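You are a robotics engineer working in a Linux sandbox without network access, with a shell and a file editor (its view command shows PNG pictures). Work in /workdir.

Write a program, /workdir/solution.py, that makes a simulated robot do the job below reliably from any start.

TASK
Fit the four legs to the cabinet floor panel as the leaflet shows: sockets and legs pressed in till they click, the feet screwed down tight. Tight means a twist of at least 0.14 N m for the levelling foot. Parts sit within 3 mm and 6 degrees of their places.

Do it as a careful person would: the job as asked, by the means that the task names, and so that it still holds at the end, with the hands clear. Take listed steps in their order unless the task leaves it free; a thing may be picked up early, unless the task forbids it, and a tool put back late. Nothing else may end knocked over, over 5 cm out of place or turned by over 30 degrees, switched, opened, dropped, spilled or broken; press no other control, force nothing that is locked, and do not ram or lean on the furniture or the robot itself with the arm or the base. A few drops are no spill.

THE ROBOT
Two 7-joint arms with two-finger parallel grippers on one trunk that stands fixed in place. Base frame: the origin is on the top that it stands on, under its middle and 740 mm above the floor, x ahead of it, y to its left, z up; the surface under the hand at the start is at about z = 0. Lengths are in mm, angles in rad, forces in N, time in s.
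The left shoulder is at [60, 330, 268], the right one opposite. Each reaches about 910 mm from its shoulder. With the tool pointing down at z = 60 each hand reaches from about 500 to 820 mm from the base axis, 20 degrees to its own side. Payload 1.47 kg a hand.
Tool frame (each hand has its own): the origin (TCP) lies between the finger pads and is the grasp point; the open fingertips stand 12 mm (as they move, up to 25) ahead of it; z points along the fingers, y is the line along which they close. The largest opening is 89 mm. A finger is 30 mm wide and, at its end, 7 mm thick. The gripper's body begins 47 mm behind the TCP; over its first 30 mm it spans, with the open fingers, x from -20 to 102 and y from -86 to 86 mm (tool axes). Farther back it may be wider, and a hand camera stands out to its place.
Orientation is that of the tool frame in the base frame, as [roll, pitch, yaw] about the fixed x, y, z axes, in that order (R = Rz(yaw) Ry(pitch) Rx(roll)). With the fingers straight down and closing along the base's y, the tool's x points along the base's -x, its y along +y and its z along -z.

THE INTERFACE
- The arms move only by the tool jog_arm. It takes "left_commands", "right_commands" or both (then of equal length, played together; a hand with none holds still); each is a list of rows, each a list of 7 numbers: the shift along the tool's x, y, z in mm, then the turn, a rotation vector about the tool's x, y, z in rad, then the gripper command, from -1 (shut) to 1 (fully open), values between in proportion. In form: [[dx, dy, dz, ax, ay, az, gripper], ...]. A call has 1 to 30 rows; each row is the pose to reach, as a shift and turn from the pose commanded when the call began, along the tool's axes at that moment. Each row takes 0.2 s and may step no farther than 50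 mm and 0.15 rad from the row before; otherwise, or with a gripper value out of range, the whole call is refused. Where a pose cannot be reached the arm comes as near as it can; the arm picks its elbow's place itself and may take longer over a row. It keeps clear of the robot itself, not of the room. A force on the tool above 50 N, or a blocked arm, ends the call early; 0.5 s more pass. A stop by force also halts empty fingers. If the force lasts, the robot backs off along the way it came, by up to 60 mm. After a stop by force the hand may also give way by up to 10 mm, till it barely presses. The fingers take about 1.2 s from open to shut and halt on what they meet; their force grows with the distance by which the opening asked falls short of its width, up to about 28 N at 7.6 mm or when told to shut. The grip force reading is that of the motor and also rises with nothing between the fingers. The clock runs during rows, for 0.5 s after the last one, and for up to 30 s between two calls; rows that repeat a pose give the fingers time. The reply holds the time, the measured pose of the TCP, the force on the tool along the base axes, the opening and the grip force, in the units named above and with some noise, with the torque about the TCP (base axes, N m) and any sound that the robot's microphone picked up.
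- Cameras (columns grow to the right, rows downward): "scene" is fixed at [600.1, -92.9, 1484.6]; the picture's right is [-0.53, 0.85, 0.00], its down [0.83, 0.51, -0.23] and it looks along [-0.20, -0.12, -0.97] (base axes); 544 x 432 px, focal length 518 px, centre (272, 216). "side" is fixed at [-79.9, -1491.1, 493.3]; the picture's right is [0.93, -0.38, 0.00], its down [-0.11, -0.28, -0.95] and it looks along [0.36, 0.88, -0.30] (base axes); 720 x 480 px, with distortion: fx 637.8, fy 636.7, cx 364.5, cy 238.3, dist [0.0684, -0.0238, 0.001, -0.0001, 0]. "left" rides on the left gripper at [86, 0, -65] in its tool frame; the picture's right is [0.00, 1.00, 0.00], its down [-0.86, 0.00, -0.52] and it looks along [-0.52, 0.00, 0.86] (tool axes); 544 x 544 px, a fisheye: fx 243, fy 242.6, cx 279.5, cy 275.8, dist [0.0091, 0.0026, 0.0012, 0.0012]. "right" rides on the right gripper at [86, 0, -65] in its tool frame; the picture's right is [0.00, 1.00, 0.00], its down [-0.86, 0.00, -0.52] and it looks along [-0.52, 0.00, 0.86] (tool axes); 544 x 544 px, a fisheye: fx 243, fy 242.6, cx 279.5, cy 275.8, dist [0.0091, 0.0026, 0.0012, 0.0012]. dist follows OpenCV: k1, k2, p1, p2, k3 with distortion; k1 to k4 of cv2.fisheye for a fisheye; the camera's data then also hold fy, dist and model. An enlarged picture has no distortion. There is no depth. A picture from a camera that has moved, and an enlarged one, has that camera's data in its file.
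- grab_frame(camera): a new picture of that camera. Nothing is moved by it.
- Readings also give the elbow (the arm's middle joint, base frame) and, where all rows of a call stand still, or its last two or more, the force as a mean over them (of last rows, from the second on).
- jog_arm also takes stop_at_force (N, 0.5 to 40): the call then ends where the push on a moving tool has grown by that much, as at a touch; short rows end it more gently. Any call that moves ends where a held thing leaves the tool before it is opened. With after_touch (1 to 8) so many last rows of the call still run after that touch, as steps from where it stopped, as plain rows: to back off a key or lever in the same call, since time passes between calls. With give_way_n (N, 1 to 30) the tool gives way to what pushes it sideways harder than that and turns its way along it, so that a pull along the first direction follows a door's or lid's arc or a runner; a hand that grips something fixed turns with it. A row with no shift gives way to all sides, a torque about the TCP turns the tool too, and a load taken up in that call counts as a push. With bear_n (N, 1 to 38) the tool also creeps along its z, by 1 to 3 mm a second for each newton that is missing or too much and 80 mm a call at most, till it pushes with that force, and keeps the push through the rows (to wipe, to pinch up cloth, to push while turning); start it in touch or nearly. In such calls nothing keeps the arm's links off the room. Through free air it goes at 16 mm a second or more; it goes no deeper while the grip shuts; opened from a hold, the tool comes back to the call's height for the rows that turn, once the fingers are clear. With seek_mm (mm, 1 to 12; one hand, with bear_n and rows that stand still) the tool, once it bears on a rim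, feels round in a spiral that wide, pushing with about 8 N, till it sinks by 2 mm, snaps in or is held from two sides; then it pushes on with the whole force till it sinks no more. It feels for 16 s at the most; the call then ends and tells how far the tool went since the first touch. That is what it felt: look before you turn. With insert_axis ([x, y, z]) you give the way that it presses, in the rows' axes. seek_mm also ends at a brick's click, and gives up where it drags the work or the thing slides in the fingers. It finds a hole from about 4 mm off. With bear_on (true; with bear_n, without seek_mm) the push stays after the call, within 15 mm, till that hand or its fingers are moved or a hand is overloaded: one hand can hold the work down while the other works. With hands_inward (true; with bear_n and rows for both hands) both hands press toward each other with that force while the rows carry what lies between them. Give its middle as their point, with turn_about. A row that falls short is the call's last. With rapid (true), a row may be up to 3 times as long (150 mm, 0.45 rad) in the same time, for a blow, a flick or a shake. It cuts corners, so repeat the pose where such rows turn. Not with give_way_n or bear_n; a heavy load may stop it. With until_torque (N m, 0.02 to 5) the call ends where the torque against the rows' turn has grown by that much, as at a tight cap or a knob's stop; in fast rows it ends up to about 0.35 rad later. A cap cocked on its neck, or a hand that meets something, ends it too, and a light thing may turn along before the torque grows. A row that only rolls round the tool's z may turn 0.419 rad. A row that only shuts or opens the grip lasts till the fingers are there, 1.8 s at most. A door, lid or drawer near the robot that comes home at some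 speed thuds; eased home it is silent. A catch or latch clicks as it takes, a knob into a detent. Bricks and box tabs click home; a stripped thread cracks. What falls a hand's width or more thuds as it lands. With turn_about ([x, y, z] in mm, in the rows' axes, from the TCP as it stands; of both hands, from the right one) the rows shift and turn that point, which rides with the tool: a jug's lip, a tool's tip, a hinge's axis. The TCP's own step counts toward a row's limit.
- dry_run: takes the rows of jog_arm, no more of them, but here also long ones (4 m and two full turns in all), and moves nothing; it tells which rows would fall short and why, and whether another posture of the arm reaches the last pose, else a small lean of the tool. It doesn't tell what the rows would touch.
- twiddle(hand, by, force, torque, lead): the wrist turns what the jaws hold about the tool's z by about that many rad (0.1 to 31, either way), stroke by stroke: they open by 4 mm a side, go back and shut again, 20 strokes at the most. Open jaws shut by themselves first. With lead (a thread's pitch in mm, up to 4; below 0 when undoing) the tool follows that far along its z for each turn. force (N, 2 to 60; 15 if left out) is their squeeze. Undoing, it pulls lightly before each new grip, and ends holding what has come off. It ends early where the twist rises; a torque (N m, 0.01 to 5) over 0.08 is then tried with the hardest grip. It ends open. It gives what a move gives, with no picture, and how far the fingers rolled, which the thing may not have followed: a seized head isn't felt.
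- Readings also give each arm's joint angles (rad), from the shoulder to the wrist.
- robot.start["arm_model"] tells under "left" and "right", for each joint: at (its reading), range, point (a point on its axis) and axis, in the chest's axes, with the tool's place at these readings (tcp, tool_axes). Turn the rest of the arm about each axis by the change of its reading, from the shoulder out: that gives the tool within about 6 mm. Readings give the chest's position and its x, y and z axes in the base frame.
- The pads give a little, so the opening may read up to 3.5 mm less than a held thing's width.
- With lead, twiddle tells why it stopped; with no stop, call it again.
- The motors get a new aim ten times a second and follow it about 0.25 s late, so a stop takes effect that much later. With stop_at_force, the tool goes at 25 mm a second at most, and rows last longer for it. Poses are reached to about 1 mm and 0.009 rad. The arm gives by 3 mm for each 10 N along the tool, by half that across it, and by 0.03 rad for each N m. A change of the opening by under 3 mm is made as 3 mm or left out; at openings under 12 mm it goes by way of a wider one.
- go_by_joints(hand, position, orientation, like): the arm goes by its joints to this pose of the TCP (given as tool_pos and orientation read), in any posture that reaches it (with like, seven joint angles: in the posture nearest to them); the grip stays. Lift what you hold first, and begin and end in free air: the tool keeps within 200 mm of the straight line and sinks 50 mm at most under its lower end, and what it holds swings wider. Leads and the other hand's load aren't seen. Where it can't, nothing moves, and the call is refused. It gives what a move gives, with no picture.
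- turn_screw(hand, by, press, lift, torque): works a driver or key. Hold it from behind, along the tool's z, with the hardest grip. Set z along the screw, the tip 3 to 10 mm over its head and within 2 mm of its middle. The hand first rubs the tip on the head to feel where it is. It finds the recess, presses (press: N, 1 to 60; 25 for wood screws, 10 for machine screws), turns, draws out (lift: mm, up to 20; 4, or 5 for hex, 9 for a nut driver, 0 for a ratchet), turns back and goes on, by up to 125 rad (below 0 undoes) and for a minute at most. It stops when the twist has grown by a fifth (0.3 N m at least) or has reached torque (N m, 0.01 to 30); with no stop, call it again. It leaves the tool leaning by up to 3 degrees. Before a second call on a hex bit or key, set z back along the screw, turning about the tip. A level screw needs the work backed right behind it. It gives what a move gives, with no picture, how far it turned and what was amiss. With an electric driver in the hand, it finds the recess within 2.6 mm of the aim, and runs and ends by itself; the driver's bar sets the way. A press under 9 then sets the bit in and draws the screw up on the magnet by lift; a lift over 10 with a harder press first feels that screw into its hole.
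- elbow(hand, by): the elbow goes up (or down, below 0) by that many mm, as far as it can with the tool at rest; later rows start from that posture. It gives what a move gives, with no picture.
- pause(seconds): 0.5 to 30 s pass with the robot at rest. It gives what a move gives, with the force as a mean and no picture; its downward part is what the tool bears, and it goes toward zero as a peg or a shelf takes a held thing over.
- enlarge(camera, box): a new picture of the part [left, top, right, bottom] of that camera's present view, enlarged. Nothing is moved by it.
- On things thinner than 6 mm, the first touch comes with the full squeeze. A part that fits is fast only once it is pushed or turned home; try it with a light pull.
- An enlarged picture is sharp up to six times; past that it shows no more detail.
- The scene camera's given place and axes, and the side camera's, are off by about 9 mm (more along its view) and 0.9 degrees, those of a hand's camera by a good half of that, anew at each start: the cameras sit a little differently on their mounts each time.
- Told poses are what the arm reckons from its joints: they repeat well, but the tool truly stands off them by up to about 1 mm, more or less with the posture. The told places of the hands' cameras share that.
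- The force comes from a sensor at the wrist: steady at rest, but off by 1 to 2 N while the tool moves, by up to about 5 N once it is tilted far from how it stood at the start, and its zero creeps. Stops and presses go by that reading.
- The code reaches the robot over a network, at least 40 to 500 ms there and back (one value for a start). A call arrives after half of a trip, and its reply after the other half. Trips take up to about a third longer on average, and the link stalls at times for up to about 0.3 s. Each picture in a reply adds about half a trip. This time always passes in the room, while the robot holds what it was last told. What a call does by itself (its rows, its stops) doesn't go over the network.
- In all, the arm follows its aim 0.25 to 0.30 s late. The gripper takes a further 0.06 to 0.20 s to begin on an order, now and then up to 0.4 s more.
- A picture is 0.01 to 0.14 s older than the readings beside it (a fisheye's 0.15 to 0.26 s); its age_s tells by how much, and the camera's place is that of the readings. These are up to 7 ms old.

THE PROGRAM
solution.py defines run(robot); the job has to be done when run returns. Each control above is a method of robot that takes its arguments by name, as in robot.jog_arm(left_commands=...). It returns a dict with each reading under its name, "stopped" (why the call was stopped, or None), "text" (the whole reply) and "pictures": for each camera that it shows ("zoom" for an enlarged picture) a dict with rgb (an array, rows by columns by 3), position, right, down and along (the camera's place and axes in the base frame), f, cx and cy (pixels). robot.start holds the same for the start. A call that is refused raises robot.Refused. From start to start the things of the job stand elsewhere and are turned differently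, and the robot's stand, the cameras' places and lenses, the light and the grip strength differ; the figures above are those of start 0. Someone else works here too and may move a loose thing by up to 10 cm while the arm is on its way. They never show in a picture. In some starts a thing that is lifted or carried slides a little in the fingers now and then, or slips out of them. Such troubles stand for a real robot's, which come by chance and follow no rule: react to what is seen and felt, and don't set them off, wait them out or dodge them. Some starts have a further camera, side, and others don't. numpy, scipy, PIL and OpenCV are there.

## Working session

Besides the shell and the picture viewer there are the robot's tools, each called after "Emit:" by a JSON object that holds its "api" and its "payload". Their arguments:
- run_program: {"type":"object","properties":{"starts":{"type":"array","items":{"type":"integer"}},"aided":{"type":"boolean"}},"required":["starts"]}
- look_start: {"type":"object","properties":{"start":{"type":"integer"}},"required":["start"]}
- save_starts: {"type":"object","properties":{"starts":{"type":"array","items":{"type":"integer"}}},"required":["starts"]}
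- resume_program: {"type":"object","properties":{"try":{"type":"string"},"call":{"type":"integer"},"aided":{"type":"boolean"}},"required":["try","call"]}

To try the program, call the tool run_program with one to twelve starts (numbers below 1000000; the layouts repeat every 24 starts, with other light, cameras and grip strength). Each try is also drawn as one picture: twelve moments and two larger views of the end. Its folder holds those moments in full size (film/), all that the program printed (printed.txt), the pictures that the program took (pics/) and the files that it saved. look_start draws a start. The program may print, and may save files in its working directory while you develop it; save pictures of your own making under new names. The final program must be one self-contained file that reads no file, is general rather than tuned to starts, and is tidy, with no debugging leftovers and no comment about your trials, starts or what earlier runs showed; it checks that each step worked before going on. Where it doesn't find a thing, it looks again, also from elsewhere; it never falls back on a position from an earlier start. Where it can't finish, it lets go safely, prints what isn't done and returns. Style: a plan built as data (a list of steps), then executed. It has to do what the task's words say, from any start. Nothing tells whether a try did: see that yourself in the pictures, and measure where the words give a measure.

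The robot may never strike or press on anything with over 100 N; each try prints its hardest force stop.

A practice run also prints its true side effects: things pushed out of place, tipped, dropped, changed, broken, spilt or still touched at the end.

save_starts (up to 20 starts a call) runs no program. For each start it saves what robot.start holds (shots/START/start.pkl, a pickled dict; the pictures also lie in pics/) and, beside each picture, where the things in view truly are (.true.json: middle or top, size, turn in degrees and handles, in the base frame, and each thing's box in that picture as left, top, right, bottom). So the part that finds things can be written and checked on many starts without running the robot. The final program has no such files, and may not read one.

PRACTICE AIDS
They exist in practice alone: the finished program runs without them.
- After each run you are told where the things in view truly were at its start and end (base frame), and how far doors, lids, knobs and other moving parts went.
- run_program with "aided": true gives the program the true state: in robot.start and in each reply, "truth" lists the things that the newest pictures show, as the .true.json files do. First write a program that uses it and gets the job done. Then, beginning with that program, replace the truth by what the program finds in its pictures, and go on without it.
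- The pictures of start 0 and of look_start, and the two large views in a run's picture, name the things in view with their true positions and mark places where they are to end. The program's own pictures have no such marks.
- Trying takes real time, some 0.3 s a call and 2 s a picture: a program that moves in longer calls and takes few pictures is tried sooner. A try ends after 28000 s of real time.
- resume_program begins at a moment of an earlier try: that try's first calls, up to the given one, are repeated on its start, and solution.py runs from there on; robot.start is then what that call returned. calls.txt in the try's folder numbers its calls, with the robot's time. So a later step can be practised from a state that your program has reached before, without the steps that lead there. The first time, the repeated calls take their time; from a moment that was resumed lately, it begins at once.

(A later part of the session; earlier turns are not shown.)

```bash
cd /workdir; cat src/40_plan.py
```

```text
# ------------------------------------------------------------------ planning

PAD = 16.0          # half the width of a finger pad
HOVER = 100.0       # the hand comes straight down from this far above its work
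STROKE = 2.0        # the longest turn of the hand with one grip on a foot
SHORT_STROKE = 0.38
GRIP_ANGLES = np.radians(np.arange(-165, 181, 15))
SPINS = np.radians(np.arange(0, 360, 15))
LEVERS = np.array([800, 750, 500, 500, 260, 260, 130])
# A search for a way: the gap to keep, the tool's greatest height, whether loads stay over the bench, the tries.
Effort = namedtuple('Effort', 'margin ceiling over_bench samples')
EFFORTS = (Effort(28, 450, True, 60), Effort(18, 520, True, 400), Effort(14, 1200, False, 900),
           Effort(9, 1200, False, 900))
# A place to work: the tool's pose there, the way back from it, and the postures at both ends of that.
Station = namedtuple('Station', 'cost pose back low high')
# A way to hold a part: its pose in the tool frame, and the width between the pads.
Grasp = namedtuple('Grasp', 'angle pose width')
# A way to move a part; spot is its pose at a stop on the way, or None for the hole. With no grasp, it is rolled.
Transfer = namedtuple('Transfer', 'cost hand part grasp opening pick place spot')


def grasp_of(part, angle):
    """Pads across the part's axis; at angle 0 the fingers point along it, from its upper end."""
    sine, cosine = np.sin(angle), np.cos(angle)
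    from_below = cosine < -0.3
    width, stop = GRIPS[part.kind][int(from_below)]
    tip = fingertip(width)
    overlap = 12.5 if part.kind == 'leg' and not part.standing else PAD
    axis = np.array([sine, 0, -cosine])
    across = np.array([cosine * (1 if angle >= 0 else -1), 0, abs(sine)])
    along = (PAD if from_below else -PAD) * abs(sine) - tip * cosine - stop
    origin = across * (PAD * abs(cosine) + tip * abs(sine) - overlap) + axis * along
    return Grasp(angle, pose_of(origin, (0, np.pi - angle, 0)), width)


def tool_poses(pose, grasp, skews=(0,)):
    """Poses of the tool that hold a part at this pose, with the pads upright."""
    spins = SPINS if abs(pose[2, 2]) > 0.99 else (0, np.pi)
    poses = [pose @ flat_pose(0, 0, spin) @ inverse(grasp.pose) for spin in spins]
    return [shifted(flat_pose(0, 0, skew) @ shifted(tool, -tool[:3, 3]), tool[:3, 3])
            for tool in poses if tool[2, 2] < 0.02 for skew in skews]


def folded(swing, last_joint=0.0):
    """A posture with the hand drawn in and pointing down."""
    return np.array([swing, -0.8, 0, 2.45, 0, 1.49, last_joint])


def hemmed(hand, points):
    """From 0 to 1: how far an arm has to swing past the mast, or round behind itself, to come to these points."""
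    way = points * MIRROR[hand] - SHOULDER
    return np.clip((np.abs(np.arctan2(way[..., 1], way[..., 0]) + 0.45) - 1.85) / 0.3, 0, 1)


def strain(joints):
    """How awkward postures are: near a limit, twisted or short of freedom."""
    spare = np.minimum(joints - LOWER, UPPER - joints)
    rates = jacobian(*link_frames(joints))
    freedom = np.sqrt(np.abs(np.linalg.det(rates @ np.swapaxes(rates, -1, -2))))
    return (np.exp(-spare / 0.2).sum(-1) + 0.15 * joints[..., 2] ** 2 + 0.1 * joints[..., 4] ** 2
            + 0.6 * np.maximum(-joints[..., 5], 0) + np.maximum(np.abs(joints[..., 0]) - 2, 0)
            + 0.08 / (freedom + 0.03))


class Planner:
    """Finds grasps, viewpoints and ways for one arm while the other stays parked."""

    def __init__(self, scene, rig):
        self.scene, self.rig = scene, rig
        self.random = np.random.default_rng(1)
        self.parking = {hand: rig.joints(hand) for hand in HANDS}
        self.barred = {hand: [] for hand in HANDS}      # postures to which no way was found
        self.trails = {hand: [] for hand in HANDS}

    def solids(self, hand, parked=True, **skip):
        other = OTHER[hand]
        joints = self.parking[other] if parked else self.rig.joints(other)
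        spheres = Body(other).spheres(joints)
        return self.scene.solids(spheres + (0, 0, 0, 8), **skip)

    @staticmethod
    def hand_gaps(poses, backs, openings, solids):
        """For each pose, the dozen least gaps around the hand there and on its way back."""
        spheres = np.concatenate([hand_spheres(round(opening)) for opening in openings])
        points = np.array([apply(pose, spheres[:, :3]) for pose in poses])
        lifts = np.linspace(0, 1, 5 if np.any(backs) else 1)[:, None, None, None] * np.array(backs)[:, None]
        return np.sort((solids.distance(points + lifts) - spheres[:, 3]).min(0), 1)[:, :12]

    def rise_to_turn(self, hand):
        """How far a hand should rise to be turned once round, or None if there is no room for that."""
        joints, solids = self.rig.joints(hand), self.solids(hand, parked=False)
        tool = tool_pose(hand, joints)
        for height in (350, 320, 290):
            rise = max(height - tool[2, 3], 0)
            way = follow(hand, joints, shifted(tool, rise * UP))
            if way is not None:
                turned = np.tile(way[-1], (len(SPINS), 1))
                turned[:, 6] = SPINS - np.pi
                if np.minimum(*Body(hand).gaps(solids, turned)).min() > 12:
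                    return rise
        return None

    def choose_parking(self):
        """For each arm a folded posture far from the work; where the room has none, it keeps its first one."""
        solids = self.scene.solids()
        for hand in HANDS:
            joints = np.array([folded(swing) for swing in np.arange(0.6, -2.3, -0.1)])
            body = Body(hand)
            gap = np.minimum.accumulate(np.minimum(*body.gaps(solids, joints)))
            tips = body.centres(joints)[:, -1]
            room = np.minimum(length(tips - shoulder(OTHER[hand])), 850) + np.minimum(
                length((tips - self.scene.panel[:3, 3])[:, :2]), 450)
            if gap[0] > 10:
                self.parking[hand] = joints[np.argmax(room + 12 * np.minimum(gap, 45))]

    def station(self, hand, poses, openings, solids, rise=HOVER, slant=False, least_gap=1.5):
        """The easiest of these tool poses that the hand can come to, straight down or along its fingers; or None."""
        poses = [pose for pose in poses
                 if length(pose[:3, 3] - TOOL_LENGTH * pose[:3, 2] - shoulder(hand)) < 772]
        if not poses:
            return None
        backs = np.array([rise * (-1.3 * pose[:3, 2] if slant else UP) for pose in poses])
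        gaps = self.hand_gaps(poses, backs, openings, solids)
        options = []
        for pose, back, gap in zip(poses, backs, gaps):
            joints = postures(hand, pose) if gap[0] > least_gap else []
            if len(joints):
                costs = strain(joints) + 0.03 * np.abs(joints - self.rig.joints(hand)).sum(1)
                costs += np.exp(-gap / 8).mean() + 1.5 * hemmed(hand, pose[:3, 3])
                for barred in self.barred[hand]:
                    miss = inverse(tool_pose(hand, barred)) @ shifted(pose, back)
                    same_pose = length(miss[:3, 3]) < 60 and length(turn_of(miss)) < 0.45
                    costs += 3 * ((np.abs(joints - barred)[:, :6].max(1) < 0.7) | same_pose)
                options += [(costs[i], pose, back, joints[i]) for i in np.argsort(costs)[:60]]
        options.sort(key=lambda option: option[0])
        body, best = Body(hand, max(openings)), None
        for first in range(0, min(len(options), 480), 40):
            batch = options[first:first + 40]
            if best and batch[0][0] > best.cost:
                break
            gaps = body.gaps(solids, np.array([option[3] for option in batch]))[0]
            costs = np.array([option[0] for option in batch]) + np.exp(-np.maximum(gaps, 0) / 25)
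            for i in [i for i in np.argsort(costs) if gaps[i] > 9][:6]:
                if best and costs[i] > best.cost:
                    break
                _, pose, back, joints = batch[i]
                way = follow(hand, joints, shifted(pose, back), 3)
                if way is not None and body.gaps(solids, way)[0].min() > 9:
                    best = Station(costs[i], pose, back, joints, way[-1])
        return best

    def pick_station(self, hand, part, grasp, skews=(0,)):
        """Where to take a part with this grasp, and how far to open for it."""
        solids = self.solids(hand, skip_part=part)
        poses = tool_poses(part.pose, grasp, skews)
        for play, slant, cost in ((10, False, 0), (4.5, False, 0.6), (6, True, 1)) if skews == (0,) else ((25, False, 0),):
            opening = min(grasp.width + 2 * play, OPEN)
            pick = self.station(hand, poses, (grasp.width, opening), solids, slant=slant)
            if pick:
                return pick._replace(cost=pick.cost + cost), opening
        return None, None

    def hole_station(self, hand, kind, hole, grasp):
        """Where to hold a part home in a hole. A foot needs room for the hand to turn."""
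        solids = self.solids(hand, skip_hole=hole)
        poses = tool_poses(self.scene.hole_pose(hole, SEAT[kind]), grasp)
        openings, rise = (grasp.width, grasp.width + 16), ENTRY[kind] - SEAT[kind] + 55
        place = self.station(hand, poses, openings, solids, rise)
        if not place or kind != 'foot':
            return place
        sectors = (self.station(hand, sector, openings, solids, rise) for sector in np.array_split(poses, 4))
        options = []
        for place in filter(None, itertools.chain([place], sectors)):
            stroke = self.stroke(hand, hole, place.low)[1]
            if stroke >= SHORT_STROKE:
                options.append(place._replace(cost=place.cost + STROKE - stroke + 2 * (stroke < 0.55)))
            if stroke > 0.8 * STROKE:
                break
        return min(options, key=lambda option: option.cost, default=None)

    def stroke(self, hand, hole, joints):
        """The last joint's angle at which a screwing stroke can begin, and how long that stroke can be."""
        sense = MIRROR[hand][1]
        rolls = np.arange(-30, 31) / 10
        turned = np.tile(joints, (len(rolls), 1))
        turned[:, 6] = rolls * sense
        gaps = np.minimum(*Body(hand, 72).gaps(self.solids(hand, skip_hole=hole), turned, berth=-5))
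        now = np.argmin(np.abs(turned[:, 6] - joints[6]))
        runs = ndimage.label(gaps > min(13, gaps[now] - 1))[0]
        clear = rolls[(runs == runs[now]) & (np.abs(rolls) < 2.25)]
        if len(clear) == 0:
            return joints[6], 0.0
        stroke = min(clear[-1] - clear[0], STROKE)
        return sense * np.clip(rolls[now] - stroke / 2, clear[0], clear[-1] - stroke), stroke

    def direct(self, part, hole, places, hands=HANDS):
        """The best way to fit a part without putting it down, or None; places caches stations."""
        best = None
        for hand, angle in itertools.product(hands, sorted(GRIP_ANGLES, key=lambda a: awkward(part.kind, a))):
            cost = awkward(part.kind, angle)
            grasp = grasp_of(part, angle)
            if cost > (best.cost - 1.0 if best else 9) or not tool_poses(part.pose, grasp):
                continue
            key = (hand, angle, part.standing)
            if key not in places:
                places[key] = self.hole_station(hand, part.kind, hole, grasp)
            if not places[key] or (best and cost + places[key].cost > best.cost - 0.3):
                continue
            pick, opening = self.pick_station(hand, part, grasp)
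            if pick and (not best or cost + pick.cost + places[key].cost < best.cost):
                best = Transfer(cost + pick.cost + places[key].cost, hand, part, grasp, opening, pick, places[key], None)
        return best

    def spots(self, part, hands):
        """Free places to put a part down, the handiest for these hands first."""
        scene = self.scene
        points = at_height(GRID[::3, ::3].reshape(-1, 2), 0)
        inset = scene.inset(scene.panel, PANEL, points)
        points[inset > 0, 2] = PANEL[2]
        points = points[(scene.inset(scene.bench, BENCH, points) > 130) & (np.abs(inset) > 75)]
        room = scene.solids(skip_part=part).distance(points + 100 * UP)
        others = [other.middle for other in scene.loose if other is not part] + list(apply(scene.panel, HOLES))
        apart = length(points[:, None, :2] - np.array(others)[:, :2]).min(1)
        costs = sum(((length((points - shoulder(hand))[:, :2]) - 420) / 200) ** 2 + 4 * hemmed(hand, points)
                    for hand in hands)
        costs = costs + 3 * np.exp((90 - apart) / 40) + length(points - part.middle) / 1500
        chosen = []
        for i in np.argsort(costs):
            if room[i] > 85 and apart[i] > 95 and all(length(points[i] - point) > 120 for point in chosen):
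                chosen.append(points[i])
                if len(chosen) == 3:
                    break
        return chosen

    def put_station(self, hand, part, grasp, spot):
        return self.station(hand, tool_poses(spot, grasp), (grasp.width, min(grasp.width + 16, OPEN)),
                            self.solids(hand, skip_part=part))

    def resting_options(self, kind, rest, point):
        standing = abs(np.sin(RESTS[kind][rest])) > 0.99
        return [resting_pose(kind, rest, point[:2], yaw, point[2]) for yaw in ([0] if standing else SPINS[::3])]

    def refuge(self, hand, part, grasp):
        """The best station to be rid of a load: on a free spot, or where it came from; or None."""
        spots = [spot for point in self.spots(part, [hand]) for rest in {0, part.rest}
                 for spot in self.resting_options(part.kind, rest, point)]
        places = [(self.put_station(hand, part, grasp, spot), spot) for spot in spots + [part.pose]]
        return min(((place.cost + 2 * (spot is part.pose) - spot[2, 2], place) for place, spot in places if place),
                   key=lambda option: option[0], default=(0, None))[1]

    def by_stop(self, part, hole, places):
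        """The best way to move a part to where it can be taken anew, or None."""
        picks = []
        for skews in ((0,), (-0.35, 0.35), (-0.7, 0.7))[:1 if part.standing else 3]:
            for hand, angle in itertools.product(HANDS, GRIP_ANGLES):
                grasp = grasp_of(part, angle)
                pick, opening = self.pick_station(hand, part, grasp, skews)
                if pick:
                    picks.append((pick.cost + (1 + pick.pose[2, 2]), hand, grasp, opening, pick))
            if picks:
                break
        picks.sort(key=lambda option: option[0])
        finishers = [hand for (hand, *_), place in places.items() if place]
        finisher = min(finishers or HANDS, key=lambda hand: length(self.scene.hole_pose(hole)[:3, 3] - shoulder(hand)))
        # A part that cannot be set upright in one go is first laid on its side.
        for rest in (0, 2) if part.kind != 'leg' else (0, 1):
            best = None
            for cost, hand, grasp, opening, pick in picks:
                if best and cost > best.cost - 2:
                    break
                for point in self.spots(part, (hand, finisher)):
                    for spot in self.resting_options(part.kind, rest, point):
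                        place = self.put_station(hand, part, grasp, spot)
                        if not place or (best and cost + place.cost > best.cost - 1):
                            continue
                        onward = self.onward(part, Part(part.kind, rest, spot), hole, places)
                        if onward < np.inf and (not best or cost + place.cost + onward < best.cost):
                            best = Transfer(cost + place.cost + onward, hand, part, grasp, opening, pick, place, spot)
                    if best:
                        break
            if best:
                return best
        return None

    def by_rolling(self, part):
        """A way to lay the edges of the fingers on a lying leg that is too far off to be gripped, or None."""
        if part.kind != 'leg' or part.standing:
            return None
        width, along = GRIPS['leg'][0]
        point = apply(part.pose, along * UP)
        hand = min(HANDS, key=lambda hand: length(point - shoulder(hand)))
        outward = point - shoulder(hand)
        heading = np.arctan2(outward[1], outward[0])
        for overhang in (35, 25, 15, 8):
            poses = [pose_of(point, (0, 0, heading + skew)) @ pose_of(turn=(0, np.pi - tilt, 0))
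                     @ pose_of((-PAD - width / 2, 0, overhang - fingertip(width)), (0, 0, np.pi))
                     for tilt in np.radians([58, 62, 66, 70]) for skew in (-0.1, 0, 0.1)]
            pick = self.station(hand, poses, (width,), self.solids(hand, skip_part=part))
            if pick:
                return Transfer(pick.cost, hand, part, None, width, pick, None, None)
        return None

    def onward(self, part, moved, hole, places):
        """The cost of fitting a part once it has been moved."""
        loose = self.scene.loose
        self.scene.loose = [other for other in loose if other is not part]
        transfer = self.direct(moved, hole, places)
        self.scene.loose = loose
        return transfer.cost if transfer else 20 if (part.rest, moved.rest) == (1, 2) else np.inf

    def transfer(self, kind, hole):
        """How to bring the most suitable loose part of a kind to a hole, or nearer to it."""
        scene = self.scene
        parts = [part for part in scene.loose if part.kind == kind]
        if not parts:
            raise Setback(f'no {kind} is to be seen')
        holes = [other for other in range(len(HOLES)) if kind not in scene.fitted[other]]

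        def effort(part, other):
            ends = np.array([part.middle, scene.hole_pose(other)[:3, 3]])
            return length(ends[0] - ends[1]) / 1000 + min(
                (((length((ends - shoulder(hand))[:, :2]) - 420) / 250) ** 4).sum() for hand in HANDS)

        efforts = np.array([[effort(part, other) for other in holes] for part in parts])
        ranks = efforts[:, holes.index(hole)].argsort().argsort() + 1.0
        for row, column in zip(*linear_sum_assignment(efforts)):
            ranks[row] *= holes[column] != hole
        ranks += [2.5 * part.failures + 12 * (part.distance > SIGHT) for part in parts]
        parts = [parts[i] for i in np.argsort(ranks)]
        places, found = {}, []
        for way, part in ((self.direct, parts[0]), (self.by_stop, parts[0]),
                          *itertools.product((self.direct, self.by_stop), parts[1:])):
            found += filter(None, [way(part, hole, places)])
            if found and (found[-1].cost < 4 or way == self.by_stop):
                break
        found = found or [transfer for transfer in map(self.by_rolling, parts) if transfer]
        if not found:
            raise Setback(f'no {kind} can be brought to hole {hole + 1}')
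        return min(found, key=lambda transfer: transfer.cost)

    def viewpoint(self, hand, target, heights, headings=SPINS[::2]):
        """A station from which the hand's camera has a point in the clear part of its picture."""
        solids = self.solids(hand)
        mast = Solids([planes(np.eye(4), [(0, 0, 1, -1e3)])], fixed_cylinders(), np.zeros((0, 4)))
        for berth, pitches in itertools.product((40, 0), ((0.0, -0.35), (0.35,), (0.7,))):
            poses = []
            for height, heading, pitch in itertools.product(heights, headings, pitches):
                tool = pose_of((0, 0, height), (0, 0, heading)) @ pose_of(turn=(0, np.pi - pitch, 0))
                camera = tool @ CAMERA
                ray = camera[:3, :3] @ (0, -0.25, 1)
                eye = target - ray * (target[2] - camera[2, 3]) / ray[2]
                if mast.distance(np.linspace(eye, target + 25 * ray, 12)).min() > berth:
                    poses.append(shifted(tool, eye - camera[:3, 3]))
            station = self.station(hand, poses, (OPEN,), solids, rise=0, least_gap=25)
            if station:
                return station
        return None

    def way(self, body, ends, solids, efforts, trail=()):
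        """Postures that lead clear of everything from one end to the other, or None."""
        hand = body.hand
        # Ways that rise or fold the arm first are tried first; then ever wider ones, at random.
        vias = [follow(hand, joints, shifted(tool_pose(hand, joints), rise * UP), 3)
                for rise in (80, 170) for joints in ends]
        vias = [way[-1] for way in vias if way is not None]
        vias += [folded(np.arctan2(y, x), joints[6])
                 for joints, (x, y, _) in zip(ends, link_frames(ends)[1][:, 7] - SHOULDER)]
        for effort in efforts:
            share = self.random.random((effort.samples, 1))
            spread = np.linspace(0.25, 1.2, effort.samples)[:, None]
            samples = ends[0] * share + ends[1] * (1 - share) + spread * self.random.normal(size=(effort.samples, 7))
            samples[:, 1:2] -= spread / 2
            space = FreeSpace(self.scene, body, solids, ends, effort)
            way = space.join([*vias, *np.clip(samples, LOWER + 0.15, UPPER - 0.15)], trail)
            if way:
                return way
        return None

    def is_handy(self, hand, goal):
        """Whether a roomy way leads from the parking posture to this one."""
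        return bool(self.way(Body(hand), np.array([self.parking[hand], goal]), self.solids(hand), EFFORTS[:1]))

    def route(self, body, goal):
        """The way from the present posture to the goal; out of a tight place, it may go back the way it came."""
        hand = body.hand
        way = self.way(body, np.array([self.rig.joints(hand), goal]), self.solids(hand, parked=False), EFFORTS,
                       self.trails[hand][:-13:-1])
        if not way:
            self.barred[hand].append(goal)
            raise NoWay(f'the {hand} arm finds no clear way')
        self.trails[hand] += way
        return way


class FreeSpace:
    """The postures that an arm may pass on its way between two ends."""

    def __init__(self, scene, body, solids, ends, effort):
        self.scene, self.body, self.solids, self.ends, self.effort = scene, body, solids, ends, effort
        self.end_gaps = self.clearance(ends)

    def clearance(self, joints):
        scene, tips = self.scene, link_frames(joints)[1][:, 7] * MIRROR[self.body.hand]
        gaps = [*self.body.gaps(self.solids, joints), tips[:, 2] - 70, 30 + (self.effort.ceiling - tips[:, 2]) / 2]
        if self.body.loaded and self.effort.over_bench:
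            # What slips out has to land where it can be taken up again.
            gaps += [scene.inset(scene.bench, BENCH, tips) / 3, 20 - scene.inset(scene.leaflet, LEAFLET, tips) / 3]
        return np.minimum.reduce(gaps)

    def advance(self, start, goal):
        """The clear postures on the straight way, and whether they reach its end."""
        way = np.linspace(start, goal, int(np.abs(goal - start) @ LEVERS / 45) + 2)
        # The way may be as tight as its ends are, but only near them.
        need = (self.end_gaps - 3 + np.abs(way[:, None] - self.ends) @ LEVERS / 60).min(1).clip(max=self.effort.margin)
        for first in range(1, len(way), 16):
            tight = self.clearance(way[first:first + 16]) < need[first:first + 16]
            if tight.any():
                return way[:first + np.argmax(tight)], False
        return way, True

    def join(self, samples, trail):
        """Grow a tree from either end toward the samples till they meet; returns the way, or None."""
        if self.advance(*self.ends)[1]:
            return list(self.ends)
        trees = [[[end]] for end in self.ends]
        for posture in trail:
            if not self.advance(trees[0][-1][-1], posture)[1]:
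                break
            trees[0].append(trees[0][-1] + [posture])
        for number, target in enumerate(samples):
            for tree in trees if number % 2 == 0 else trees[::-1]:
                branch = tree[np.argmin(np.abs(np.array([branch[-1] for branch in tree]) - target) @ LEVERS)]
                way, reached = self.advance(branch[-1], target)
                target = way[-1 if reached else len(way) * 3 // 4]
                if reached or len(way) > 2:
                    tree.append(branch + [target])
                else:
                    break
            else:
                if reached:
                    return self.shorten(trees[0][-1] + trees[1][-1][-2::-1])
        return None

    def shorten(self, route):
        for parts in (1, 3, 3, 1):
            points = [route[0]] + [point for a, b in zip(route, route[1:]) for point in np.linspace(a, b, parts + 1)[1:]]
            route, at = [points[0]], 0
            while at < len(points) - 1:
                at = next((i for i in range(len(points) - 1, at + 1, -1) if self.advance(points[at], points[i])[1]), at + 1)
                route.append(points[at])
            route.reverse()
        return route


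def awkward(kind, angle):
    """How unsuited a grip angle is for putting a part home."""
    if kind == 'foot':
        return 0 if abs(angle) < 0.01 else np.inf
    if abs(angle) > 1.6:
        return np.inf
    if kind == 'socket':
        return 1.5 * abs(angle)
    # With the camera on its upper side, a leg hides its socket.
    return abs(abs(angle) - 0.85) * (1.2 if abs(angle) > 0.85 else 0.3) + 0.6 * (angle > 0)


def pieces(hand, start, goal):
    """Stops on a straight way through joint space, so close that the tool moves nearly straight between them."""
    tips = link_frames(np.linspace(start, goal, 9))[1][:, 7]
    bow = length(tips - np.linspace(tips[0], tips[-1], 9)).max()
    sag = min(tips[0, 2], tips[-1, 2]) - tips[:, 2].min()
    if bow < 130 and sag < 30 and (np.abs(goal - start) < (1.3, 1.3, 1.0, 1.3, 1.3, 1.3, 2.8)).all():
        return [goal]
    middle = (start + goal) / 2
    return pieces(hand, start, middle) + pieces(hand, middle, goal)
```

```bash
cd /workdir; cat src/50_rig.py; sed -n 1,300p src/60_job.py
```

```text
# -------------------------------------------------------------- the controls

class Rig:
    """The robot's controls, in terms of poses."""

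    def __init__(self, robot):
        self.robot = robot
        self.readings = dict(robot.start)
        self.openings = {hand: OPEN for hand in HANDS}
        # Where the hand camera's told place puts the tool, against the tool's own reading.
        self.offsets = {hand: np.zeros(3) for hand in HANDS}
        self.clicks = 0

    def call(self, name, **arguments):
        try:
            reply = getattr(self.robot, name)(**arguments)
        except self.robot.Refused as refusal:
            raise Setback(f'{name} was refused: {refusal}') from None
        self.readings.update(reply)
        self.clicks += len(re.findall('snap|click', str(reply.get('heard', ''))))
        return reply

    def joints(self, hand):
        return np.array(self.readings[f'{hand}_joint angles'], float)

    def width(self, hand):
        return self.readings[f'{hand}_gripper_width']

    def pose(self, hand):
        turn = Rotation.from_euler('xyz', self.readings[f'{hand}_orientation']).as_rotvec()
        return pose_of(self.readings[f'{hand}_tool_pos'] + self.offsets[hand], turn)

    def picture(self, camera):
        """A picture taken with the arms at rest."""
        self.call('pause', seconds=0.5)
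        picture = self.call('grab_frame', camera=camera)['pictures'][camera]
        if camera in HANDS:
            self.offsets[camera] += picture['position'] - (self.pose(camera) @ CAMERA)[:3, 3]
        return picture

    def jog(self, hand, steps, **options):
        rows = [[*map(float, step), 2 * float(self.openings[hand]) / OPEN - 1] for step in steps]
        return self.call('jog_arm', **{f'{hand}_commands': rows}, **options)

    def move(self, hand, goal, stride=30.0, **options):
        """Go straight to a pose."""
        way = inverse(self.pose(hand)) @ goal
        step = np.append(way[:3, 3], turn_of(way))
        count = min(int(max(length(step[:3]) / stride, length(step[3:]) / 0.12)) + 1, 30)
        return self.jog(hand, np.outer(np.arange(1, count + 1) / count, step), **options)

    def shift(self, hand, shift, **options):
        return self.move(hand, shifted(self.pose(hand), shift), **options)

    def roll(self, hand, last_joint):
        """Turn the hand about its own axis till the last joint reads so."""
        turn = (last_joint - self.joints(hand)[6]) * MIRROR[hand][1]
        count = int(abs(turn) / 0.3) + 1
        return self.jog(hand, np.outer(np.arange(1, count + 1) / count, (0, 0, 0, 0, 0, turn)))

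    def grip(self, hand, opening):
        self.openings[hand] = opening
        return self.jog(hand, np.zeros((1, 6)))

    def bear(self, hand, force, rows=3, shift=(0, 0, 0), **options):
        """Press straight down, at rest or while shifting."""
        axes = self.pose(hand)[:3, :3]
        steps = np.outer(np.arange(1, rows + 1) / rows, (*(shift @ axes), 0, 0, 0))
        return self.jog(hand, steps, bear_n=force, insert_axis=(-axes[2]).tolist(), **options)

    def go(self, hand, joints):
        """Go to a posture by the joints; a way that is refused is gone in shorter steps."""
        pose, start = tool_pose(hand, joints), self.joints(hand)
        try:
            return self.call('go_by_joints', hand=hand, position=pose[:3, 3].tolist(), like=joints.tolist(),
                             orientation=Rotation.from_matrix(pose[:3, :3]).as_euler('xyz').tolist())
        except Setback:
            if np.abs(joints - start).max() < 0.25:
                return self.move(hand, pose)
        reply = self.go(hand, (start + joints) / 2)
        stuck = np.abs(joints - self.joints(hand)).max() > 0.8 * np.abs(joints - start).max()
        return reply if reply['stopped'] or stuck else self.go(hand, joints)


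# ------------------------------------------------------------------- the job

NEAR = 340.0        # a part that was seen from nearer than this can be taken
TOUCH = 5.0         # N
PUSH = 38.0         # N
MOST_TURN = 32.0    # a foot is tight after about three turns
Load = namedtuple('Load', 'hand part grasp')


class Job:
    """The steps of the plan. Each checks its result, and raises Setback if it is wanting."""

    def __init__(self, robot):
        self.rig, self.scene = Rig(robot), Scene()
        self.planner = Planner(self.scene, self.rig)
        self.mounts = {camera: np.zeros(6) for camera in (*HANDS, 'scene')}
        self.load = None
        self.seen = np.zeros(GRID.shape[:2], bool)
        self.doubts = []
        self.early_views = [self.view(camera, robot.start['pictures'][camera]) for camera in self.mounts]

    # Looking

    def body(self, hand):
        if self.load and self.load.hand == hand:
            return Body(hand, self.rig.width(hand), part_spheres(self.load.part.shape, self.load.grasp.pose))
        return Body(hand, self.rig.width(hand))

    def view(self, camera, picture):
        spheres = [self.body(hand).spheres(self.rig.joints(hand)) for hand in HANDS]
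        spheres += [beads(start, end, radius) for start, end, radius in fixed_cylinders() if end[2] > 20]
        return View(camera, picture, np.concatenate(spheres), self.mounts[camera])

    def close_view(self, hand, picture):
        """A view of what is right before a hand, where only that hand can be in the way."""
        spheres = hand_spheres(round(self.rig.width(hand)))
        return View(hand, picture, np.c_[apply(self.rig.pose(hand), spheres[:, :3]), spheres[:, 3]], self.mounts[hand])

    def look(self, camera):
        return self.view(camera, self.rig.picture(camera))

    def map_room(self):
        scene, views = self.scene, self.early_views
        scene.bench = find_bench(views)
        scene.panel = find_panel(views, scene.inset(scene.bench, BENCH, at_height(GRID, 0)) > 100)
        scene.leaflet, scene.bench = find_leaflet(views, scene)

    def follow_panel(self, view):
        """Bring the panel's pose up to date; tells whether this view shows it well."""
        scene = self.scene
        view.hide(view.hull(scene.leaflet_corners()))
        panel, support, hits = fit = refine_panel(view, scene, scene.panel, (12, 6, 3, 2))
        if support < 0.6 and hits > 50 * support:
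            guess = find_panel([view, self.look('scene')], length(GRID - scene.panel[:2, 3]) < 160)
            guess = guess @ flat_pose(0, 0, np.pi * round((yaw_of(scene.panel) - yaw_of(guess)) / np.pi))
            other = refine_panel(view, scene, guess, (24, 14, 6, 3, 2))
            panel, support, hits = other if other[1] > support + 0.05 else fit
        moved = length(apply(panel, HOLES) - apply(scene.panel, HOLES)).max()
        if support < (0.45 if moved < 12 else 0.6) or hits * support < 20:
            return False
        scene.panel = panel
        return True

    def notice(self, view):
        """Bring the list of loose parts up to date."""
        scene, eye = self.scene, view.pose[:3, 3]
        finder = PartFinder(view, scene)
        cells = at_height(GRID, 20)
        shown = view.sample(finder.known, view.project(cells)) & (length(cells - eye) < 0.8 * SIGHT)
        self.seen |= shown
        gone = [part for part in scene.loose
                if length(part.middle - eye) < max(part.distance, 0.8 * SIGHT) and finder.is_gone(part)]
        scene.loose = [part for part in scene.loose if part not in gone and part.kind in finder.kinds]
        scene.clutter += [xy for xy in finder.clutter() if all(length(xy - old) > 40 for old in scene.clutter)]
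        for xy in scene.clutter:
            finder.explain(CLUTTER, flat_pose(*xy, 0))
        parts, doubts = finder.search(SIGHT)
        for part in parts:
            same = [old for old in scene.loose if old.overlaps(part)]
            plausible = part.distance < NEAR or scene.inset(scene.bench, BENCH, part.middle) > 10
            if plausible and all(part.distance < max(old.distance, NEAR * old.is_like(part)) for old in same):
                part.failures = max((old.failures for old in same), default=0)
                scene.loose = [old for old in scene.loose if old not in same] + [part]
        doubts += [part.middle for part in gone if part.distance < SIGHT]
        self.doubts += [doubt for doubt in doubts if scene.inset(scene.bench, BENCH, doubt) > 10]

    def observe(self, hand):
        view = self.look(hand)
        self.follow_panel(view)
        self.notice(view)

    def visit(self, point, heights=(170, 240)):
        """Look at a place with the hand that gets there best, if one does."""
        planner, options = self.planner, []
        for hand in HANDS:
            station = planner.viewpoint(hand, point, heights)
            if station:
                cost = station.cost + 0.5 * self.is_parked(hand) + 3 * (not planner.is_handy(hand, station.low))
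                options.append((cost, hand, station.low))
        for _, hand, posture in sorted(options, key=lambda option: option[0]):
            with suppress(NoWay):
                self.go_empty(hand, posture)
                return self.observe(hand)

    def unseen_place(self):
        """The middle of the largest stretch of bench that has not been looked at, or None."""
        scene, cells = self.scene, at_height(GRID, 0)
        possible = (scene.inset(scene.bench, BENCH, cells) > 40) & (scene.inset(scene.leaflet, LEAFLET, cells) < 0)
        reach = np.minimum(*(length(GRID - shoulder(hand)[:2]) for hand in HANDS))
        possible &= (reach > 70) & (reach < 950) & (length(GRID) > 60)
        unseen = cv2.erode((possible & ~self.seen).astype(np.float32), disc(1))
        amount = cv2.GaussianBlur(unseen, (0, 0), 7) * unseen * np.exp(-length(cells - scene.panel[:3, 3]) / 400)
        return cells.reshape(-1, 3)[np.argmax(amount)] if amount.any() else None

    def lacks(self, kind):
        """Whether too few parts of a kind are known, or none that could be taken."""
        needed = self.scene.needed(kind)
        known = [part for part in self.scene.loose if part.kind == kind and part.distance < 0.8 * SIGHT]
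        return needed > 0 and (len(known) < needed or all(part.failures >= 3 for part in known))

    def search(self, kinds):
        """Look round till all the parts of these kinds are known."""
        scene, visited = self.scene, []
        if any(map(self.lacks, kinds)):
            # Where there are too many of a kind, one of them has been mistaken.
            for part in scene.loose:
                if sum(other.kind == part.kind for other in scene.loose) > scene.needed(part.kind):
                    part.distance = max(part.distance, 0.8 * SIGHT)
        for _ in range(16):
            if not any(map(self.lacks, kinds)):
                return
            known = [part.middle for part in scene.loose if part.distance < 0.8 * SIGHT]
            leads = [part.middle for part in scene.loose if part.distance >= 0.8 * SIGHT]
            leads += [doubt for doubt in self.doubts if all(length(doubt - place) > 60 for place in known)]
            leads = [lead for lead in leads if all(length(lead - place) > 70 for place in visited)]
            last = self.rig.pose(min(HANDS, key=self.is_parked))[:3, 3]
            place = min(leads, key=lambda lead: length(lead - last)) if leads else self.unseen_place()
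            if place is None:
                self.seen[:] = False
                break
            visited.append(place)
            self.seen |= length(GRID - place[:2]) < 50
            self.visit(place)
            self.doubts = [doubt for doubt in self.doubts if length(doubt - place) > 70]

    # Moving

    def confirm(self, hand, reply):
        """Make sure that a move through free air went through, and that the load is still in the hand."""
        if reply['stopped']:
            self.rig.call('pause', seconds=1.0)
        self.confirm_load(hand)
        if reply['stopped']:
            raise Setback(f"the {hand} arm stopped: {reply['stopped']}")

    def confirm_load(self, hand):
        if self.load and self.load.hand == hand and self.rig.width(hand) < self.load.grasp.width - 8:
            kind = self.load.part.kind
            self.release(hand)
            self.seen[:] = False
            self.doubts = [self.rig.pose(hand)[:3, 3] * (1, 1, 0)]
            raise Setback(f'a {kind} has slipped out of the {hand} hand')

    def travel(self, hand, goal):
        """Go to a posture by a clear way, which is planned anew where the arm strays from it."""
        rig, body = self.rig, self.body(hand)

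        def stray(posture):
            return length(body.centres(rig.joints(hand)) - body.centres(posture))

        for _ in range(6):
            if stray(goal).max() < 6:
                return
            route = self.planner.route(body, goal)
            for stop in [stop for a, b in zip(route, route[1:]) for stop in pieces(hand, a, b)]:
                self.confirm(hand, rig.go(hand, stop))
                if stray(stop).max() > 60:
                    break
            if stray(goal)[body.link == 7].max() < 15 and stray(goal).max() < 150:
                return
        self.planner.barred[hand].append(goal)
        raise Setback(f'the {hand} arm does not take up the posture asked for')

    def is_parked(self, hand):
        return np.abs(self.rig.joints(hand) - self.planner.parking[hand]).max() < 0.3

    def park(self, hand):
        if not self.is_parked(hand):
            self.travel(hand, self.planner.parking[hand])

    def go_empty(self, hand, goal):
        """Bring a hand to a posture and open it, with the other one out of its way."""
        self.park(OTHER[hand])
        self.travel(hand, goal)
        if self.rig.openings[hand] < OPEN:
            self.rig.grip(hand, OPEN)

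    def release(self, hand):
        if self.load:
            self.load = None
            self.rig.grip(hand, min(self.rig.width(hand) + 16, OPEN))

    def let_go(self, hand, back):
        self.release(hand)
        # After a press the commanded pose lies deep in the work, so the first row has to be long.
        self.confirm(hand, self.rig.shift(hand, back, stride=48))

    # Handling

    def sight(self, hand, pick, planned):
        """See a part afresh from above it, and from elsewhere too if that view is not clear."""
        scene = self.scene

        def sighting():
            part = next((part for part in scene.loose if part.overlaps(planned)), None)
            if not part:
                raise Setback(f'the {planned.kind} is not where it was')
            return part

        self.go_empty(hand, pick.high)
        planned.distance = np.inf
        self.observe(hand)
        if not sighting().is_like(planned):
            sighting().distance = max(sighting().distance, 1.4 * NEAR)
        if sighting().distance > NEAR:
            self.visit(sighting().middle, (130, 180))
            if planned in scene.loose:
                scene.loose.remove(planned)
            if sighting().distance > NEAR * (1 + planned.failures / 2):
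                raise Setback(f'the {planned.kind} is not clearly seen')
            self.go_empty(hand, pick.high)
        return sighting()

    def take(self, transfer):
        rig, scene, planner = self.rig, self.scene, self.planner
        hand, planned, grasp, pick = transfer.hand, transfer.part, transfer.grasp, transfer.pick
        planned.failures += 1
        part = self.sight(hand, pick, planned)
        change = part.pose @ inverse(planned.pose)
        goal = change @ pick.pose
        if (part.kind != planned.kind or length(part.middle - planned.middle) > 25 or length(turn_of(change)) > 0.3
                or planner.hand_gaps([goal], [pick.back], (grasp.width, transfer.opening),
                                     planner.solids(hand, skip_part=part)).min() < 0):
            part.failures -= 0.5
            raise Setback(f'the {part.kind} has to be taken in another way')
        rig.openings[hand] = transfer.opening
        rig.move(hand, shifted(goal, 0.6 * pick.back), stride=10)
        blocked = rig.move(hand, goal, stop_at_force=TOUCH + 1)['stopped']
        held = inverse(rig.pose(hand)) @ part.pose
        if not blocked:
            rig.grip(hand, 0.0)
        if blocked or abs(rig.width(hand) - grasp.width) > 4.5:
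            rig.grip(hand, max(transfer.opening, rig.width(hand)))
            rig.move(hand, shifted(goal, pick.back))
            rig.grip(hand, OPEN)
            part.distance = 1.4 * NEAR
            self.observe(hand)
            raise Setback(f'the fingers did not get round the {part.kind}')
        # The fingers centre the part between them.
        held = pose_of((held[0, 3], 0, held[2, 3]), (0, np.arctan2(held[0, 2], held[2, 2]), 0))
        scene.loose.remove(part)
        self.load = Load(hand, part, grasp._replace(pose=held))
        self.confirm(hand, rig.shift(hand, pick.back, stride=20))

    def roll_closer(self, transfer):
        """Lay the edges of the fingers on a leg, and roll it toward the arm under them."""
        rig, hand, planned, pick = self.rig, transfer.hand, transfer.part, transfer.pick
        part = self.sight(hand, pick, planned)
        if length(part.pose[:3, 3] - planned.pose[:3, 3]) > 15:
            return
        goal = shifted(pick.pose, part.middle - planned.middle)
        overhang = fingertip(transfer.opening) - apply(inverse(goal) @ part.pose, GRIPS['leg'][0][1] * UP)[2]
        fingers = goal[:3, 2]
        rig.openings[hand] = transfer.opening
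        rig.move(hand, shifted(goal, 0.3 * pick.back), stride=10)
        if rig.move(hand, shifted(goal, -6 * UP), stride=3, stop_at_force=TOUCH - 2)['stopped']:
            way = -(fingers + fingers * (1, 1, 0) / length(fingers[:2])) * overhang
            rig.bear(hand, TOUCH - 1, rows=20, shift=way)
        self.let_go(hand, pick.back)
        part.distance = 1.2 * NEAR
        rig.grip(hand, OPEN)
        self.observe(hand)

    def put_down(self, place):
        rig, (hand, part, grasp) = self.rig, self.load
        self.travel(hand, place.high)
        rig.move(hand, shifted(place.pose, -4 * UP), stop_at_force=TOUCH)
        self.confirm_load(hand)
        part.pose = place.pose @ grasp.pose
        part.rest = int(np.argmin(np.abs(np.sin(RESTS[part.kind]) - part.pose[2, 2])))
        part.distance, part.failures = 1.2 * NEAR, 0
        self.scene.loose.append(part)
        self.let_go(hand, place.back)

    def fetch(self, kind, hole):
        """Get a part into a hand that can fit it, moving it about first where need be."""
        for _ in range(7):
            self.search([kind])
            transfer = self.planner.transfer(kind, hole)
            if transfer.grasp is None:
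```

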